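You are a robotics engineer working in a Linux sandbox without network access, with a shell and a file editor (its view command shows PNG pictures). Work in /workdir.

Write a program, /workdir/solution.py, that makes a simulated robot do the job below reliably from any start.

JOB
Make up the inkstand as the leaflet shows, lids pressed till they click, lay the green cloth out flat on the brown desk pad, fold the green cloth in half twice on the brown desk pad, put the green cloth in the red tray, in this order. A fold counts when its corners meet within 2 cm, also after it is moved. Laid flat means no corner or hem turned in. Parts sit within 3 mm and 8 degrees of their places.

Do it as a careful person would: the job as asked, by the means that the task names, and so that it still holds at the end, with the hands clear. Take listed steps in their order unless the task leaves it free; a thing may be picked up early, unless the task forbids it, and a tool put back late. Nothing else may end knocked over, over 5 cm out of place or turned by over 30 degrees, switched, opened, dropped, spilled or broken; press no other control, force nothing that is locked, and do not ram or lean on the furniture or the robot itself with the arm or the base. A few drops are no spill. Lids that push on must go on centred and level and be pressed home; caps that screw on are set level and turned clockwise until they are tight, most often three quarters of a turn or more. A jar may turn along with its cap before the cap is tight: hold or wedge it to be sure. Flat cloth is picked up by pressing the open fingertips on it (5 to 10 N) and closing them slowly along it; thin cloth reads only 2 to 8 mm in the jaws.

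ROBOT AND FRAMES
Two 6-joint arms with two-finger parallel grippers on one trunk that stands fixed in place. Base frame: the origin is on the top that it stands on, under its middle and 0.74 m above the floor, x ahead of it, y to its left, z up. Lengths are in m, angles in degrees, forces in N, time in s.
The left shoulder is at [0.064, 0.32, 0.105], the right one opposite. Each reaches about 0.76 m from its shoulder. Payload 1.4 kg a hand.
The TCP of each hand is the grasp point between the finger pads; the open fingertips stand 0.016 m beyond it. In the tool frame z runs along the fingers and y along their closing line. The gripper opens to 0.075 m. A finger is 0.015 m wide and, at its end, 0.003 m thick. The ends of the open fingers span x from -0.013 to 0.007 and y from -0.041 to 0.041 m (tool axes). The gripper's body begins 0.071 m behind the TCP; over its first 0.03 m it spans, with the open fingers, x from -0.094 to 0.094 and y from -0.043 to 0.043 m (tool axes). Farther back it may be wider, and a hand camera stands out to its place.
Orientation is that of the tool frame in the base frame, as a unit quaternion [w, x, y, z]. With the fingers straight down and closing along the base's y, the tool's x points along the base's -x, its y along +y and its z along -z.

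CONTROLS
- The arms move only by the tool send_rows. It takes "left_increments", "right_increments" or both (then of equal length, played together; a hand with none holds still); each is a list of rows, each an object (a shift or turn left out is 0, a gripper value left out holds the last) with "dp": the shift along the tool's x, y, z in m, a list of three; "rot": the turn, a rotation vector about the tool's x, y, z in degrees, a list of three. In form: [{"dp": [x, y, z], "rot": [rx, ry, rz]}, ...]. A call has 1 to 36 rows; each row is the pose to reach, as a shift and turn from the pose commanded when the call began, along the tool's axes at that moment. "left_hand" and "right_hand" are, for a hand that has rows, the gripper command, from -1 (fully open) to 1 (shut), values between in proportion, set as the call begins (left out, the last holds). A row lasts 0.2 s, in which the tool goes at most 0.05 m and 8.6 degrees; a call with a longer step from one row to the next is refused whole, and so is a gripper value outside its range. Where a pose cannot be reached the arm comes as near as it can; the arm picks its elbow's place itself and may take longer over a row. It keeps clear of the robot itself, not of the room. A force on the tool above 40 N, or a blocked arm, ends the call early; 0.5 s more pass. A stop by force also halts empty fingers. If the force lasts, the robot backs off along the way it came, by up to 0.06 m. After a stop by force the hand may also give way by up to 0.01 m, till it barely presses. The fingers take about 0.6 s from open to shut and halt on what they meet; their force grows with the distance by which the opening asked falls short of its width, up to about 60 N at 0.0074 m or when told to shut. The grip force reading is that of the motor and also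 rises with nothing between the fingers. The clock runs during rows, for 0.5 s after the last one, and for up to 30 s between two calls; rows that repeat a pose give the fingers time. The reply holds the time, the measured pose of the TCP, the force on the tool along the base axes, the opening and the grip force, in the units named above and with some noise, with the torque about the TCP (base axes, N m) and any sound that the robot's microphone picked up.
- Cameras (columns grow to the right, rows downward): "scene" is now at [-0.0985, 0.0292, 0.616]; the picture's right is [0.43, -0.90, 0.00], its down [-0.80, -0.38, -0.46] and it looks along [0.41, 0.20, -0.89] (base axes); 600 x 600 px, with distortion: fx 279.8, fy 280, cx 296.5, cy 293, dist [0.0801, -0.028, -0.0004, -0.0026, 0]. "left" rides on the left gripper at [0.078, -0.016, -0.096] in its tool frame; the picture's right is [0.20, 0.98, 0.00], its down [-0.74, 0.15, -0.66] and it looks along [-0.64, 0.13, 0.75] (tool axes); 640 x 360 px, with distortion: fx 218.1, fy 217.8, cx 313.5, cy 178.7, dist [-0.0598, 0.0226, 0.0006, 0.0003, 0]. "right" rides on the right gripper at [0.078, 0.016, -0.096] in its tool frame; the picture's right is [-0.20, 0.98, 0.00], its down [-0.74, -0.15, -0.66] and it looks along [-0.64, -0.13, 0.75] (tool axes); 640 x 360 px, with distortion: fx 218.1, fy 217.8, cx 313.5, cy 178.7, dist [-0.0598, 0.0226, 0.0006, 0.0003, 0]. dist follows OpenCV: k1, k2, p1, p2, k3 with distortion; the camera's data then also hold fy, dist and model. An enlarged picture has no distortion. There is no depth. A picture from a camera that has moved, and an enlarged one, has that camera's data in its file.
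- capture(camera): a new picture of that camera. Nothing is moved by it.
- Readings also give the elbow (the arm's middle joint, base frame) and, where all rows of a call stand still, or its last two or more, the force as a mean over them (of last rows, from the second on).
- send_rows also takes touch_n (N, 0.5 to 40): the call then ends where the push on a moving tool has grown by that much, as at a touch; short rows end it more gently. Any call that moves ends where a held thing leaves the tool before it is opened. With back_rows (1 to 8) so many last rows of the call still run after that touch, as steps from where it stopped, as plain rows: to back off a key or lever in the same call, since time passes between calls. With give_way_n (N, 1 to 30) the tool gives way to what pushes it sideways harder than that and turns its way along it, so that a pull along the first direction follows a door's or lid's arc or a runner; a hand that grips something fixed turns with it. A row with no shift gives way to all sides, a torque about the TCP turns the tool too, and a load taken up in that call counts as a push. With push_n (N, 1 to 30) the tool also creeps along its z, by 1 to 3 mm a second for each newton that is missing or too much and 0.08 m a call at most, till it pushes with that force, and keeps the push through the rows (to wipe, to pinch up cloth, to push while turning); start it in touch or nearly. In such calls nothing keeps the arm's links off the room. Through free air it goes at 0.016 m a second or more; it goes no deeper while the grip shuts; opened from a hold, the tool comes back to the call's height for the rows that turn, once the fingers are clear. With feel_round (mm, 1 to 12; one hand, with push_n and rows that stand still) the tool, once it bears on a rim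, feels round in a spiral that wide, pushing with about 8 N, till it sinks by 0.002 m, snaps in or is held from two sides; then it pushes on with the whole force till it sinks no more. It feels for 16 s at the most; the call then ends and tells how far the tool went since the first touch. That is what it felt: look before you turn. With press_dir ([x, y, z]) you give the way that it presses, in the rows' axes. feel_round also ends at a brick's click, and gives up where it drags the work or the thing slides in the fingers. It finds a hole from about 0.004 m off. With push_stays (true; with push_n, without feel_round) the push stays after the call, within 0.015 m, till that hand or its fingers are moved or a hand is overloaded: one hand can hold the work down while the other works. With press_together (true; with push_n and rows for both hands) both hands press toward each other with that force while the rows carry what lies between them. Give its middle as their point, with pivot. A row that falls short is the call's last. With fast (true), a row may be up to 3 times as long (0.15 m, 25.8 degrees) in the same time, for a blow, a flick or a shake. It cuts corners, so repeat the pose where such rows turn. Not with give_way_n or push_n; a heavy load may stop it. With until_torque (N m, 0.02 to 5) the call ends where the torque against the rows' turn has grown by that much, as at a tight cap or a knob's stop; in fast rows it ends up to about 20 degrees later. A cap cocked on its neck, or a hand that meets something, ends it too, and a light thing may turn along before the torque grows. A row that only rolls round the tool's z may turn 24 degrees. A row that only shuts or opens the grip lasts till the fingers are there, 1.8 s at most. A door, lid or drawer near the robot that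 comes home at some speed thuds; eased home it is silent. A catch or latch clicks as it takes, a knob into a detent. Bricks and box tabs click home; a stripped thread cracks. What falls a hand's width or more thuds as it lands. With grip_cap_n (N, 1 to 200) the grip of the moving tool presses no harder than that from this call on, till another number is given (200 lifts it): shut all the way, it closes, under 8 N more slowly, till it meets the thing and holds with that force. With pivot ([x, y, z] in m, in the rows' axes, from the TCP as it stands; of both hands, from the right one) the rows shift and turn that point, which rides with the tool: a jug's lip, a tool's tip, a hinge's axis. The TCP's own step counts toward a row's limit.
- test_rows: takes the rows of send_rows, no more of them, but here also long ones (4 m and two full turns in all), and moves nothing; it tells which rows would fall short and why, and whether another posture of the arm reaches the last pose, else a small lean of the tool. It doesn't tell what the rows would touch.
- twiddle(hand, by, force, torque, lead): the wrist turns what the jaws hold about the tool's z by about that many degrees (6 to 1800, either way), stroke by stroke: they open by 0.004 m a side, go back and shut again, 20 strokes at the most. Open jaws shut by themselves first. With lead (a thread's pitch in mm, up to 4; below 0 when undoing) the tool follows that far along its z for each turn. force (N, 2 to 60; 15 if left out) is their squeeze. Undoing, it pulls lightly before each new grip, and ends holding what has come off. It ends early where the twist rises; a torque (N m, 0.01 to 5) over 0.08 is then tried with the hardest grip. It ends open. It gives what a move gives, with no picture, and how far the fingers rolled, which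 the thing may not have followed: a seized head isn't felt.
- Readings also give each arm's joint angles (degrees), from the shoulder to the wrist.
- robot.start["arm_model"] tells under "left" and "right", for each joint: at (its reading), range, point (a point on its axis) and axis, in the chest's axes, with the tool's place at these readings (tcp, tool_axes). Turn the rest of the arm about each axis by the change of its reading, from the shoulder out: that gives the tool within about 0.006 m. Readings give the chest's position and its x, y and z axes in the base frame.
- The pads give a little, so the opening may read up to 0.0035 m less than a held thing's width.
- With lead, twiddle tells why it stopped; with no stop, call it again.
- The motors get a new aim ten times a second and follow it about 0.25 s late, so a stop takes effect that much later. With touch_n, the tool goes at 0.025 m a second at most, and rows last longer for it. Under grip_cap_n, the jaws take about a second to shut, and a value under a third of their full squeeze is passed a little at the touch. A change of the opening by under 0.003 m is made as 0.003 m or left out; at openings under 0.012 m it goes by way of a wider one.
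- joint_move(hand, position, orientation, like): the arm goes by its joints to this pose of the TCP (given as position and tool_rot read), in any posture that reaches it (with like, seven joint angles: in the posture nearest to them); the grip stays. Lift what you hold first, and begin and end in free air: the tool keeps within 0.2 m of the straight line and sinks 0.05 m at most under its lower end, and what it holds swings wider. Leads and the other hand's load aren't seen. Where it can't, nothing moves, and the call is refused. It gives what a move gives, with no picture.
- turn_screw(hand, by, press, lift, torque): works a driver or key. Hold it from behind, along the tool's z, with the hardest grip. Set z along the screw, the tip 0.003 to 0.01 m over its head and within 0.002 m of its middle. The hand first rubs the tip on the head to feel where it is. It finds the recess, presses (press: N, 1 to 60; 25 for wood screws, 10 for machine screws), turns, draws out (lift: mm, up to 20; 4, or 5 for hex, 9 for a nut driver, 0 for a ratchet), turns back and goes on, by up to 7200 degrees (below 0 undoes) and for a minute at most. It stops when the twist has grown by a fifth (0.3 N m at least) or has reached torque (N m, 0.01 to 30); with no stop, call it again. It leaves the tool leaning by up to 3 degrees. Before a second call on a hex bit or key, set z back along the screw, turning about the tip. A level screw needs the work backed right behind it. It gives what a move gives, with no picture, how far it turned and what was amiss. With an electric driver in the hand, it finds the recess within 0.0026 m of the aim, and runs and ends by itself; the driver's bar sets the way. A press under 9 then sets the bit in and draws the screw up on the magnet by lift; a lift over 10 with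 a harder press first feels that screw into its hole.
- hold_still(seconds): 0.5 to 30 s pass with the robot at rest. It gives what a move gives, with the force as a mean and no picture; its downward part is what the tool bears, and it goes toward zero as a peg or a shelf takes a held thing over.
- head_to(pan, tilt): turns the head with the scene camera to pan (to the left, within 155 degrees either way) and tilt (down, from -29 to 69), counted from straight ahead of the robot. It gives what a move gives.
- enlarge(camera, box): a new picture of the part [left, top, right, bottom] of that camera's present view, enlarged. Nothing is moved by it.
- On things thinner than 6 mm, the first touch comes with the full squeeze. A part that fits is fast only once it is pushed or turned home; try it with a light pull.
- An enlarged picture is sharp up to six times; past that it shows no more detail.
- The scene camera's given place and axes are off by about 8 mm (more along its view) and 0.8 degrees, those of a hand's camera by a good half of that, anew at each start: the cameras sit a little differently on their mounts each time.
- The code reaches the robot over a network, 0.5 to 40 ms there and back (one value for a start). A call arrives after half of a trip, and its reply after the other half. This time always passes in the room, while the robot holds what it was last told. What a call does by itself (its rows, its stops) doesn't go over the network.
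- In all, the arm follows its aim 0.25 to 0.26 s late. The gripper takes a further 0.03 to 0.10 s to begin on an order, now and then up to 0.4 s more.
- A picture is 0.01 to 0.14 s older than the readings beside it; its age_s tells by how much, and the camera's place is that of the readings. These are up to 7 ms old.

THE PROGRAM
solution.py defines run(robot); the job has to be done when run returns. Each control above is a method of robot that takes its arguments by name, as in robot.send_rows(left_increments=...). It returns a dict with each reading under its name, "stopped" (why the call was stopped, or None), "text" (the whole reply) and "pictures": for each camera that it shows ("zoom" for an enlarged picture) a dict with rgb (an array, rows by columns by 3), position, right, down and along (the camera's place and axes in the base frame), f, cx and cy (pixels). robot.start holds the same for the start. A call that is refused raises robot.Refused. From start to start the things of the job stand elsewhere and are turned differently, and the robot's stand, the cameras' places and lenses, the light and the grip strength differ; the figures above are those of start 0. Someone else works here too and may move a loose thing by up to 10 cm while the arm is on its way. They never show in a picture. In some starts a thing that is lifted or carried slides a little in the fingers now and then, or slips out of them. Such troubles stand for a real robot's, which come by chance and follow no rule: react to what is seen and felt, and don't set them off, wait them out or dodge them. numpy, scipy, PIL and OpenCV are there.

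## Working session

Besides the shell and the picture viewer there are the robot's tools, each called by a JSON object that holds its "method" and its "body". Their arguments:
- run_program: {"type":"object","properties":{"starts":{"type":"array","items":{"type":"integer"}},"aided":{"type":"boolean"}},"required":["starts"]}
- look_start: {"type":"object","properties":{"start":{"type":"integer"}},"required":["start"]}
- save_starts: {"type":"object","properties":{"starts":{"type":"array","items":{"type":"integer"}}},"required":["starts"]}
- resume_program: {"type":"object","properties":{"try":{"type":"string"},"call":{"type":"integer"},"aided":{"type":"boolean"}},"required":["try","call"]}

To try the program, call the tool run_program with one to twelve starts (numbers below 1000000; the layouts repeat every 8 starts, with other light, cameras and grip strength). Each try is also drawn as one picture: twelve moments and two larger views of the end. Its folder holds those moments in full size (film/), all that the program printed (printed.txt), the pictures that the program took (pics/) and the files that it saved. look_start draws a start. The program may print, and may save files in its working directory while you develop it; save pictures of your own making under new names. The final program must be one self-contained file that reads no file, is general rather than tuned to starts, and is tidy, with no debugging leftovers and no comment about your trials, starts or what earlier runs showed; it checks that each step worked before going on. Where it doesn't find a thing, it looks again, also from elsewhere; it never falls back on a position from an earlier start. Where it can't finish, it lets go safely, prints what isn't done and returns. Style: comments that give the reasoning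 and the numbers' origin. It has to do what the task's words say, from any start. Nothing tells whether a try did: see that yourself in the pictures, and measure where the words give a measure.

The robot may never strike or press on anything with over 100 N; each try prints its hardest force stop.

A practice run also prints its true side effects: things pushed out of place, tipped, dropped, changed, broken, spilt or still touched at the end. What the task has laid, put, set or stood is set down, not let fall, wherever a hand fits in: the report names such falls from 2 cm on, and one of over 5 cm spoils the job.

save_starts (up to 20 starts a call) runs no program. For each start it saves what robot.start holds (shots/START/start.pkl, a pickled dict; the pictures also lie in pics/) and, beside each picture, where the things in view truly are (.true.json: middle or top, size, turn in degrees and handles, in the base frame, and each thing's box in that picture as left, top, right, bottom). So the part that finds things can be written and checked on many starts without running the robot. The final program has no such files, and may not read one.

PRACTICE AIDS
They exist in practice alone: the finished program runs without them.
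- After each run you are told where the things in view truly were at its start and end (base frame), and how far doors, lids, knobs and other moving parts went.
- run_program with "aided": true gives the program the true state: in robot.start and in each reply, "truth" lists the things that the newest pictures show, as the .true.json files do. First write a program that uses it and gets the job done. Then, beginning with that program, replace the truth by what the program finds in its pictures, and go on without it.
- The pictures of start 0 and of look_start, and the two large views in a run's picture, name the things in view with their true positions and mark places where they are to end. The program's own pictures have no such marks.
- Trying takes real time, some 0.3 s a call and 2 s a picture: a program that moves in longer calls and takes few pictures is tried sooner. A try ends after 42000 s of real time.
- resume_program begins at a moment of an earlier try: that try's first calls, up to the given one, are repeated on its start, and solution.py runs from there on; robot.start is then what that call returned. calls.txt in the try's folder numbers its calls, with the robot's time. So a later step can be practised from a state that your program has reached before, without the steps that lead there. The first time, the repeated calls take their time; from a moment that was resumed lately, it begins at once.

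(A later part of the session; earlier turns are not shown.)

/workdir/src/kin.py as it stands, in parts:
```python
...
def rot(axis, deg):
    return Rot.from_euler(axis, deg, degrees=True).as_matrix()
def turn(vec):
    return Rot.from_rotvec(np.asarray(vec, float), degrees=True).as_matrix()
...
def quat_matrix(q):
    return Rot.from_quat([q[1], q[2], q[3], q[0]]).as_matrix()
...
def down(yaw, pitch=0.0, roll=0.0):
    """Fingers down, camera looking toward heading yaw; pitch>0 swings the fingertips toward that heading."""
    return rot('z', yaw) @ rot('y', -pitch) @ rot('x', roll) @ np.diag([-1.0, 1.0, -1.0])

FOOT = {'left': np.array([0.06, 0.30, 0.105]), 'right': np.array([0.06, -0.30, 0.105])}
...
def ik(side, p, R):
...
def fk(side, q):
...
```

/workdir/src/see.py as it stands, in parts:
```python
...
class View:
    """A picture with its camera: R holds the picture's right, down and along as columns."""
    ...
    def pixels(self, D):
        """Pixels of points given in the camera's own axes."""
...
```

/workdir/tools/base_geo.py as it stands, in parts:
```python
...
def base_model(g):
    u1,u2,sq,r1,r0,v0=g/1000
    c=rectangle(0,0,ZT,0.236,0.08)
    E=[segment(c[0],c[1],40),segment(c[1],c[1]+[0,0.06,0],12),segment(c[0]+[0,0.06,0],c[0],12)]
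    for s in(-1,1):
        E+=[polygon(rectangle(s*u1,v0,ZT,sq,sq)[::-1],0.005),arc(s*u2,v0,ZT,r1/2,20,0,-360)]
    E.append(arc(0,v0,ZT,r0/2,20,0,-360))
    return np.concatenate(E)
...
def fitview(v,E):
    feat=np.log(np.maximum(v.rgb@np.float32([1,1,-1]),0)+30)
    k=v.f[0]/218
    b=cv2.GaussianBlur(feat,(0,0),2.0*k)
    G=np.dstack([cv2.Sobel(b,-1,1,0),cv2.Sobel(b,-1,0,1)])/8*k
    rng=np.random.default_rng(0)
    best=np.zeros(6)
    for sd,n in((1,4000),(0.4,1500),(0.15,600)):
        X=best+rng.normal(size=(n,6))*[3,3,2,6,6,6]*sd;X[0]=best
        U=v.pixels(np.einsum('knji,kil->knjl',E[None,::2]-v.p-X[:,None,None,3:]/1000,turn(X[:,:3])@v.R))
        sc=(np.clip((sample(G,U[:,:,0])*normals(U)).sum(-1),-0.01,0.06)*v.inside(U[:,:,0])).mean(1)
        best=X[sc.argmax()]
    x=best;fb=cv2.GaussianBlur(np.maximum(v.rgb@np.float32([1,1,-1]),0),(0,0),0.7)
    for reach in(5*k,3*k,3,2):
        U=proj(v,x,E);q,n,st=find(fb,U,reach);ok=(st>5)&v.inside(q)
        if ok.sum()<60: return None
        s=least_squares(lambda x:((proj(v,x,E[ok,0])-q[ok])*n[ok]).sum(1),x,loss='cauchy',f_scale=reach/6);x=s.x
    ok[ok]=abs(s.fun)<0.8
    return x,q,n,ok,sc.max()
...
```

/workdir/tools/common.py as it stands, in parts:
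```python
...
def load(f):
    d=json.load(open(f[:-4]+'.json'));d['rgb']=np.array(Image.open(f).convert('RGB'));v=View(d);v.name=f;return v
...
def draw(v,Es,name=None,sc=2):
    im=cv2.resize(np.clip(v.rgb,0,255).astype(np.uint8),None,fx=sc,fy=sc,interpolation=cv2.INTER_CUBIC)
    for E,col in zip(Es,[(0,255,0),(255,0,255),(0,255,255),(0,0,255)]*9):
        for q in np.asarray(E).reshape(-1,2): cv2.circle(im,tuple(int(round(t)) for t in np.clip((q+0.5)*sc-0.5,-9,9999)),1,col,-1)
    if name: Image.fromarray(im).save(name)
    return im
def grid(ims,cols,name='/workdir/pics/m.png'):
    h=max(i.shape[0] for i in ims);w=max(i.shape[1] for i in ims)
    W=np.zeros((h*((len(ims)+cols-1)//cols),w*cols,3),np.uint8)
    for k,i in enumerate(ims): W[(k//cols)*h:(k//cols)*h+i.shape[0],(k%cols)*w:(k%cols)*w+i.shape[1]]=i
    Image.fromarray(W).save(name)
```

View /workdir/pics/m.png

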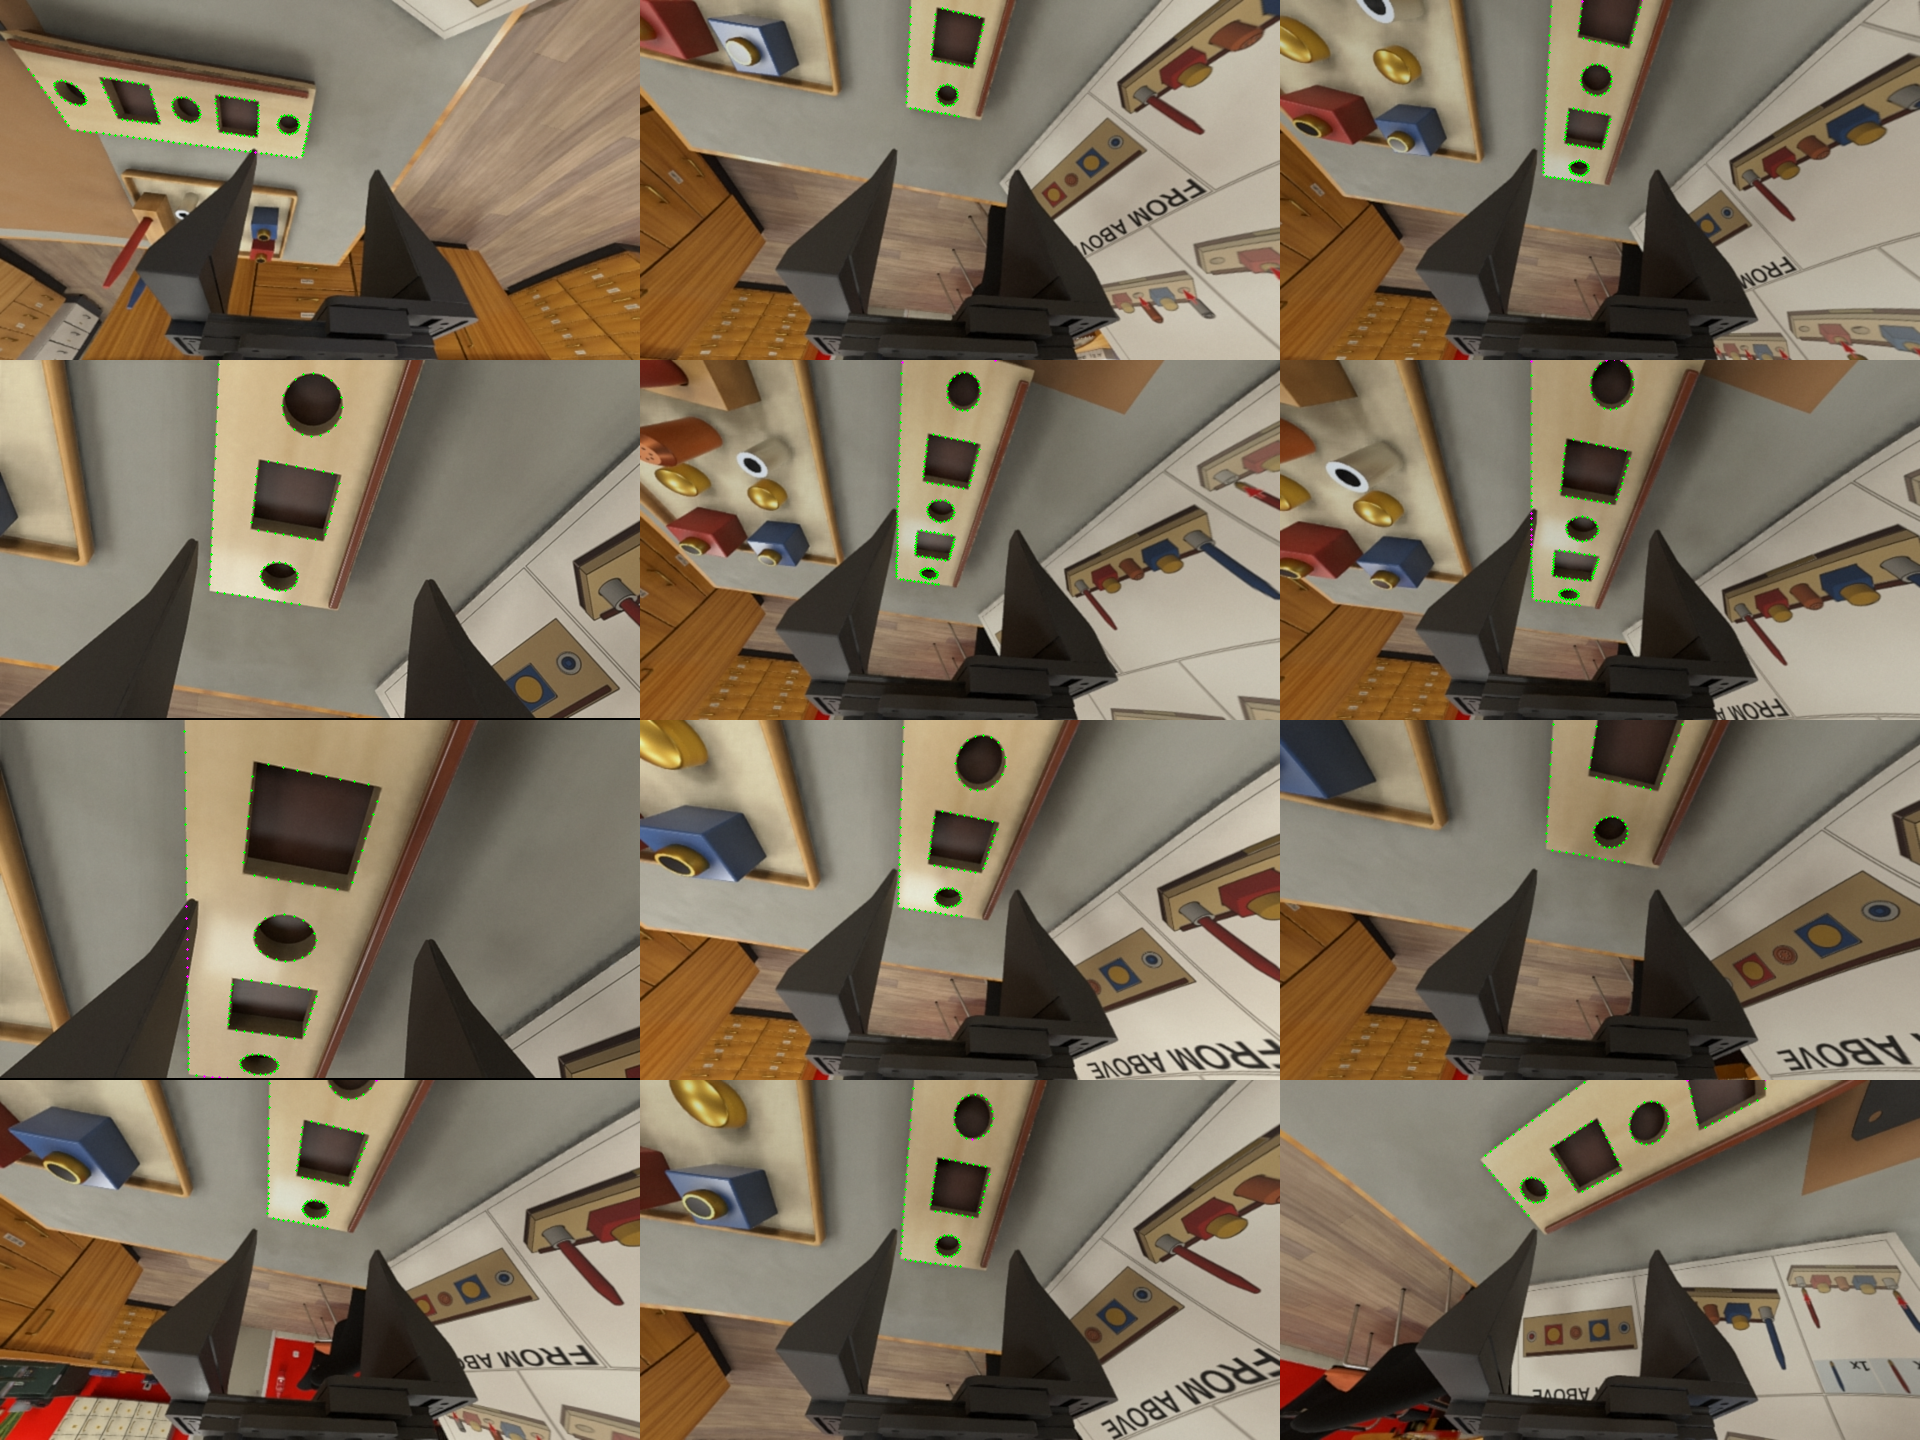

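```bash
cd /workdir && cat > tools/ba.py <<'EOF'
exec(open('/workdir/tools/base_geo.py').read().split("if __name__")[0])
D=pickle.load(open('/workdir/tools/basefits.pkl','rb'))
# nominal mount
for side in('left','right'):
    A=[];B=[]
    for s in range(16):
        d=pickle.load(open(f'/workdir/shots/{s}/start.pkl','rb'));v=View(d['pictures'][side]);m=d['arm_model'][side];R=np.array(m['tool_axes']).T
        A.append(R.T@(v.p-np.array(m['tcp'])-[0,0,0.105]));B.append(R.T@v.R)
    print(side,np.mean(A,0)*1000,np.std(A,0)*1000,np.round(np.mean(B,0).T,4).tolist())
    if side=='left':
        MP=np.mean(A,0);u,_,w=np.linalg.svd(np.mean(B,0));MR=u@w
for st in(0,1,3,4):
    V=[]
    for a in D:
        if a[0]!=st or a[7].sum()<75: continue
        v=load(a[1]);v.rgb=None
        Rt=v.R@MR.T;pt=v.p-Rt@MP
        V.append((v,ik('left',pt,Rt))+a[2:])
    med=np.median([a[4] for a in V],0);V=[a for a in V if abs(a[4]-med)[:3].max()<3]
    # free poses + geometry + intrinsics
    def res(y):
        E0=base_model(y[:6])[:,0];o=[]
        for k,(v,q,Rb,pb,x,uv,n,ok) in enumerate(V):
            x=y[12+6*k:18+6*k];Dc=(E0[ok]@Rb.T+pb-v.p-x[3:]/1000)@(turn(x[:3])@v.R);Dc=Dc/Dc[:,2:]
            r2=(Dc[:,:2]**2).sum(1)[:,None]
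            Dc[:,:2]=Dc[:,:2]*(1+y[6]/100+y[9]/100*r2)+y[7:9]/218
            o.append(((v.pixels(Dc)-uv[ok])*n[ok]).sum(1)+y[10])
        return np.concatenate(o)
    s=least_squares(res,np.r_[g0,np.zeros(6),np.concatenate([a[4] for a in V])],method='lm')
    print(st,'geo',s.x[:6],'f%,c,k1,bias',s.x[6:11],'rms %.3f'%s.fun.std())
    y0=s.x
    def res2(z,sag=True):
        E0=base_model(y0[:6])[:,0];o=[]
        for k,(v,q,Rb,pb,x,uv,n,ok) in enumerate(V):
            p,R,pts=fk('left',q);r=[np.linalg.norm((a-FOOT['left'])[:2])*np.sign((a-FOOT['left'])[:2]@(pts[3]-FOOT['left'])[:2]) for a in pts]
            dq=z[:6].copy()
            dq[1]+=z[12]*(r[2]-0.3)/0.3;dq[2]+=z[13]*(r[2]-r[1]-0.24)/0.25;dq[3]+=z[14]*(r[3]-r[2])/0.074;dq[4]+=z[15]*np.cos(np.radians(q[4]))
            p,R,_=fk('left',q+dq)
            Dc=(E0[ok]@(rot('z',z[16])@Rb).T+pb+z[17:20]/1000-p-R@(MP+z[9:12]/1000))@(R@turn(z[6:9])@MR);Dc=Dc/Dc[:,2:]
            Dc[:,:2]=Dc[:,:2]*(1+z[20]/100)+z[21:23]/218
            o.append(((v.pixels(Dc)-uv[ok])*n[ok]).sum(1)+y0[10])
        res2.o=o
        return np.concatenate(o+[z/np.array([3]*6+[0.5]*3+[5]*3+[2]*4+[0.3,0.3,0.3,1]+[1,2,2])*0.5])
    s=least_squares(res2,np.zeros(23),method='lm');z=s.x
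    print('   dq',z[:6],'mount',z[6:12],'sag',z[12:16],'base',z[16:20],'intr',z[20:],'rms %.3f'%s.fun.std());res2(z);print('   ',np.array([np.sqrt((a**2).mean()) for a in res2.o]))
EOF
time python3 tools/ba.py
```

```text
left [ 78.7  -15.74 -96.2 ] [0.15 0.12 0.25] [[0.2029, 0.9792, 0.0], [-0.739, 0.1531, -0.6561], [-0.6424, 0.1331, 0.7547]]
right [ 78.92  16.7  -98.81] [0.46 0.13 0.38] [[-0.203, 0.9792, 0.0002], [-0.739, -0.153, -0.6562], [-0.6425, -0.1334, 0.7546]]
0 geo [48.12 98.24 39.74 21.55 25.56 -0.04] f%,c,k1,bias [-0.41  0.22 -0.24 -0.08 -0.18] rms 0.156
   dq [-1.83  0.39  0.02 -2.75  0.37  2.89] mount [ 0.07 -1.12 -0.    6.52 -4.35  1.12] sag [-0.19  0.61  0.92  0.18] base [ 1.89  0.73  1.26 -1.79] intr [ 0.58 -1.88  2.18] rms 0.653
    [0.57 0.76 0.72 1.41 0.5  0.39 0.62 0.69 1.08 0.94 0.68 0.42 0.66 0.61 0.32 0.42 0.7  0.55 0.68 0.35 0.58 0.45 0.46 0.67 0.5 ]
1 geo [48.16 98.3  39.81 21.62 25.61  0.  ] f%,c,k1,bias [-0.09  0.22  0.4   0.01 -0.21] rms 0.165
   dq [-0.29  0.17  0.45 -1.15  0.47  0.44] mount [-0.16 -0.12 -0.07 -5.51  3.38 -2.99] sag [ 0.54  0.4   0.4  -0.82] base [0.81 0.28 0.47 2.8 ] intr [ 0.24 -1.06  0.95] rms 0.546
    [0.69 0.66 0.49 0.83 0.28 0.3  0.39 0.73 0.47 1.15 0.65 0.33 0.47 0.35 0.51 0.49 0.32 0.49 0.58 0.56 0.47 0.45 0.72 0.32 0.45 0.81 0.28]
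3 geo [48.14 98.29 39.83 21.61 25.62  0.01] f%,c,k1,bias [-1.18  0.48 -1.71  0.07 -0.15] rms 0.159
   dq [-3.24  0.73  0.07 -4.79  1.42  0.51] mount [  0.22  -0.15  -0.01   7.28  -1.27 -11.79] sag [ 0.29  2.13 -0.14 -1.24] base [4.08 1.35 3.24 3.38] intr [ 0.34 -2.09  1.12] rms 0.600
    [0.38 0.44 0.69 1.09 0.59 0.44 0.7  0.6  0.78 1.09 0.27 0.41 0.54 0.46 0.41 0.39 0.7  0.38 0.55 0.47 0.35 0.49]
4 geo [48.14 98.28 39.77 21.57 25.58  0.11] f%,c,k1,bias [-0.48  0.7  -0.01  0.01 -0.32] rms 0.181
   dq [2.32 0.58 0.67 0.49 3.2  0.68] mount [ 0.18  0.75  0.02  0.97 -1.79  0.79] sag [0.47 1.19 1.77 0.93] base [-1.08  0.2   3.1  -0.15] intr [-0.5  -1.22 -1.54] rms 0.611
    [0.76 1.05 0.58 1.17 0.47 0.39 0.67 0.52 0.41 0.88 0.56 0.54 0.46 0.6  0.51 0.4  0.45 0.67 0.62 0.45 0.33 0.44 0.57 0.46]
real	0m11.150s
user	0m11.543s
sys	0m0.096s
```

```bash
cd /workdir && sed -i 's/\[0.3,0.3,0.3,1\]/[0.5,20,20,20]/' tools/ba.py && python3 tools/ba.py | grep -A1 dq
```

```text
   dq [ 0.05  0.42  0.   -2.76  0.37  2.9 ] mount [ 0.07 -1.11 -0.01  6.59 -4.34  5.42] sag [-0.24  0.76  1.7   1.15] base [ 0.02  8.54 -0.36 -6.11] intr [ 0.55 -1.85  2.05] rms 0.649
    [0.57 0.77 0.72 1.41 0.5  0.39 0.62 0.69 1.07 0.95 0.69 0.42 0.64 0.62 0.32 0.42 0.7  0.56 0.69 0.37 0.58 0.46 0.44 0.65 0.51]
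--
   dq [ 0.49  0.16  0.44 -1.12  0.47  0.43] mount [-0.17 -0.13 -0.07 -5.51  3.37 -6.58] sag [ 0.57  0.3  -0.28 -1.7 ] base [ 0.03  3.81 -0.32  6.49] intr [ 0.27 -1.07  1.02] rms 0.544
    [0.68 0.67 0.49 0.82 0.28 0.3  0.38 0.73 0.47 1.16 0.64 0.32 0.46 0.38 0.48 0.49 0.33 0.49 0.58 0.56 0.48 0.46 0.7  0.33 0.46 0.81 0.29]
--
   dq [ 0.76  0.81 -0.04 -4.77  1.42  0.51] mount [  0.22  -0.15  -0.01   7.29  -1.29 -14.43] sag [ 0.21  2.17 -0.69 -1.94] base [ 0.07 19.12  0.43  6.08] intr [ 0.32 -2.1   1.13] rms 0.574
    [0.39 0.46 0.68 1.07 0.59 0.44 0.69 0.6  0.8  1.09 0.26 0.41 0.55 0.43 0.42 0.39 0.7  0.38 0.55 0.43 0.36 0.5 ]
--
   dq [1.23 0.66 0.6  0.49 3.2  0.68] mount [ 0.18  0.74  0.02  1.03 -1.81  1.77] sag [0.38 1.26 1.93 1.12] base [ 0.02 -4.91  3.97 -1.2 ] intr [-0.53 -1.24 -1.52] rms 0.603
    [0.74 1.07 0.58 1.17 0.48 0.38 0.67 0.52 0.41 0.88 0.56 0.54 0.46 0.6  0.52 0.4  0.45 0.67 0.62 0.45 0.34 0.46 0.57 0.46]
```

```bash
cd /workdir
cat > tools/tips.py <<'EOF'
exec(open('/workdir/tools/common.py').read())
MP=np.array([0.078,-0.016,-0.096]);MR=np.array([[0.2029,0.9792,0],[-0.739,0.1531,-0.6561],[-0.6424,0.1331,0.7547]]).T
def tips(a,b,n):
    ga,gb=[cv2.GaussianBlur(v.rgb.mean(2),(0,0),0.8) for v in(a,b)]
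    gb=gb*np.median(ga/gb)
    m=(ga<0.62*gb);dark=np.median(ga[m])
    al=cv2.resize((gb-ga)/np.maximum(gb-dark,20),None,fx=4,fy=4,interpolation=cv2.INTER_CUBIC)
    lab,k=ndimage.label(ndimage.binary_opening(al>0.5,iterations=3));sz=np.bincount(lab.ravel());sz[0]=0
    out=[]
    for l in np.argsort(-sz)[:n]:
        P=(np.argwhere(lab==l)[:,::-1]+0.5)/4-0.5
        D=np.c_[(P-a.c)/a.f,np.ones(len(P))]@MR.T
        X=MP+D*((0-MP[0])/D[:,0])[:,None]
        top=X[:,2].max();y=X[X[:,2]>top-0.0015,1].mean()
        out.append([0,y,top])
    return np.array(sorted(out,key=lambda p:p[1]))*1000
ims=[]
for st,mp,mr,intr in((0,[6.59,-4.34,5.42],[0.07,-1.11,0],[0.55,-1.85,2.05]),(1,[-5.51,3.37,-6.58],[-0.17,-0.13,-0.07],[0.27,-1.07,1.02]),(3,[7.29,-1.29,-14.43],[0.22,-0.15,0],[0.32,-2.1,1.13]),(4,[1.03,-1.81,1.77],[0.18,0.74,0],[-0.53,-1.24,-1.52])):
    F=[f for f in sorted(glob.glob(f'/workdir/runs/009_start{st}/pics/*zoom.png'))]
    V=[v for v in map(load,F) if v.p[2]<0.5 and v.f[0]>600]
    T=[tips(V[0],V[2],2),tips(V[1],V[0],2),tips(V[2],V[0],1)]
    s0,s1=T[0][1,1]-T[0][0,1],T[1][1,1]-T[1][0,1];k=(s0-s1)/(75.0-38.0)
    print(st,[t[:,1:].ravel() for t in T],'scale',k,'2t',s0/k-75)
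    k=s0/76.6
    d=(T[0].mean(0)-MP*1000)@MR/k;d[:2]-=np.array(intr[1:])/218*d[2];d[2]*=1+intr[0]/100
    print('   tip in tool',MP*1000+mp+turn(mr)@MR@d)
    for v,t in zip(V,T):
        for p in t:
            u=v.pixels((p/1000-MP)@MR);im=draw(v,[u],sc=4);c=(u*4).astype(int);ims.append(im[c[1]-60:c[1]+160,c[0]-100:c[0]+100])
grid(ims,10)
EOF
python3 tools/tips.py
```

```text
0 [array([-36.12,  15.02,  42.79,  14.79]), array([-17.41,  14.85,  24.18,  14.85]), array([ 3.32, 12.38])] scale 1.0088540986523986 2t 3.2235220652380576
   tip in tool [ 7.47 -0.7  16.99]
1 [array([-47.7 ,  30.64,  42.86,  30.87]), array([-26.28,  30.55,  21.49,  30.83]), array([-2.35, 30.75])] scale 1.1564725899303827 2t 3.30309247799741
   tip in tool [ 6.63 -0.19  5.09]
3 [array([-38.82,   4.8 ,  37.71,  15.67]), array([-20.16,  15.44,  19.8 ,  15.7 ]), array([-0.16, 15.47])] scale 0.9884235168333062 2t 2.424816285924763
   tip in tool [ 7.44 -1.04 -3.46]
4 [array([-38.43,  21.67,  42.21,  19.8 ]), array([-18.87,  20.68,  23.31,  20.2 ]), array([ 2.25, 20.61])] scale 1.0393918084836862 2t 2.5811992571493647
   tip in tool [ 6.29 -0.37 16.52]
```

View /workdir/pics/m.png

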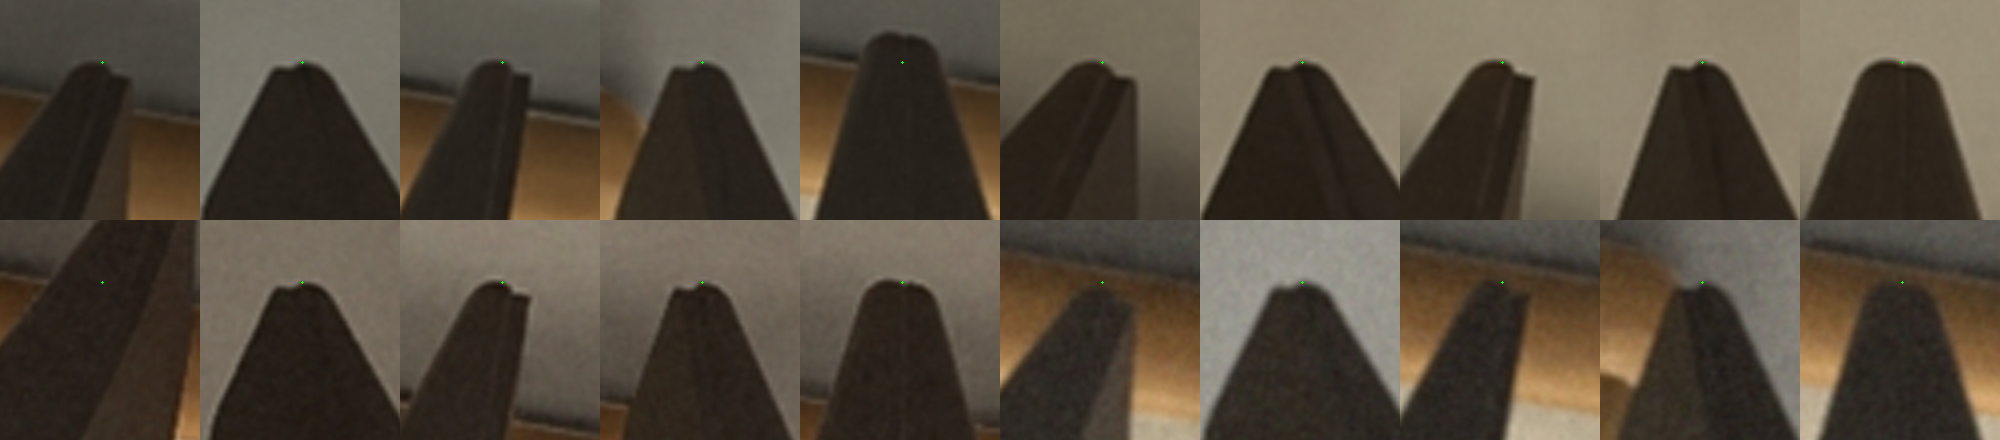

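```bash
cd /workdir
cat > tools/t.py <<'EOF'
exec(open('/workdir/tools/common.py').read())
import pickle
for f,p,e,o,er in(('005_start0/pics/004_left',[0.1,0.56,0.26],[-.7,-.1,-.2],(165,35,-25),[-.13,-.11,.01]),('005_start0/pics/013_left',[0.17,0.56,0.12],[-.2,-.1,-.3],(0,10),[-.14,.02,.33]),('005_start0/pics/017_left',[0.34,0.6,0.19],[.4,-.7,.8],(40,25),[-.26,-.15,-.3]),('007_start0/pics/011_right',[0.33,0.1,0.008],[-1.5,-.5,12.9],(65,25),[.58,.19,-.2])):
    v=load(f'/workdir/runs/{f}.png');R=turn(er)@down(*o)
    print(R.T@(v.p-p-np.array(e)/1000)*1000,np.round((R.T@v.R).T.ravel(),3).tolist())
for s in range(0,16,3):
    d=pickle.load(open(f'/workdir/shots/{s}/start.pkl','rb'))
    print([quat_matrix(d[k+'_tool_rot']).T@(d['pictures'][k]['position']-d[k+'_position'])*1000 for k in('left','right')])
EOF
python3 tools/t.py
```

```text
[ 79.02 -15.6  -96.02] [0.202, 0.979, 0.002, -0.737, 0.153, -0.658, -0.645, 0.131, 0.753]
[ 79.03 -16.15 -96.11] [0.204, 0.979, -0.002, -0.739, 0.153, -0.656, -0.642, 0.135, 0.755]
[ 78.46 -15.76 -96.3 ] [0.202, 0.979, -0.002, -0.74, 0.151, -0.656, -0.642, 0.134, 0.755]Traceback (most recent call last):
  File "/workdir/tools/t.py", line 4, in <module>
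    v=load(f'/workdir/runs/{f}.png');R=turn(er)@down(*o)
  File "<string>", line 7, in load
FileNotFoundError: [Errno 2] No such file or directory: '/workdir/runs/007_start0/pics/011_right.json'
```

```bash
cd /workdir && f=$(ls runs/007_start0/pics/*right.png | tail -1 | xargs basename | cut -c1-3); sed -i "s/011_right/${f}_right/" tools/t.py; python3 tools/t.py | tail -7
```

```text
[ 78.75  16.62 -98.68] [-0.202, 0.979, -0.002, -0.738, -0.154, -0.657, -0.643, -0.131, 0.754]
[array([ 78.52, -15.57, -96.27]), array([ 78.51,  16.8 , -99.01])]
[array([ 78.99, -15.59, -96.05]), array([ 79.04,  16.84, -98.59])]
[array([ 79.01, -15.66, -96.32]), array([ 78.77,  17.08, -98.77])]
[array([ 78.96, -15.31, -96.23]), array([ 78.67,  16.78, -98.85])]
[array([ 79.06, -15.61, -96.17]), array([ 78.53,  16.64, -98.93])]
[array([ 78.62, -15.88, -95.82]), array([ 78.74,  16.74, -98.91])]
```

```bash
cd /workdir && sed -i 's/fb=cv2.GaussianBlur(np.maximum(v.rgb@np.float32(\[1,1,-1\]),0)/fb=cv2.GaussianBlur(np.maximum((255*(v.rgb\/255)**2.2)@np.float32([1,1,-1]),0)/' tools/base_geo.py && python3 tools/base_geo.py >/dev/null && python3 tools/ba.py | grep geo
```

```text
0 geo [48.06 98.14 39.72 21.58 25.59 -0.05] f%,c,k1,bias [-0.57 -0.02 -0.63 -0.1   0.08] rms 0.139
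1 geo [48.11 98.21 39.83 21.69 25.68 -0.01] f%,c,k1,bias [-0.09  0.18  0.19 -0.04  0.05] rms 0.144
3 geo [48.09 98.19 39.8  21.65 25.68  0.01] f%,c,k1,bias [-0.6   0.   -0.71 -0.05  0.07] rms 0.150
4 geo [48.1  98.19 39.8  21.62 25.63  0.11] f%,c,k1,bias [-0.34  0.44  0.1   0.02  0.03] rms 0.163
```

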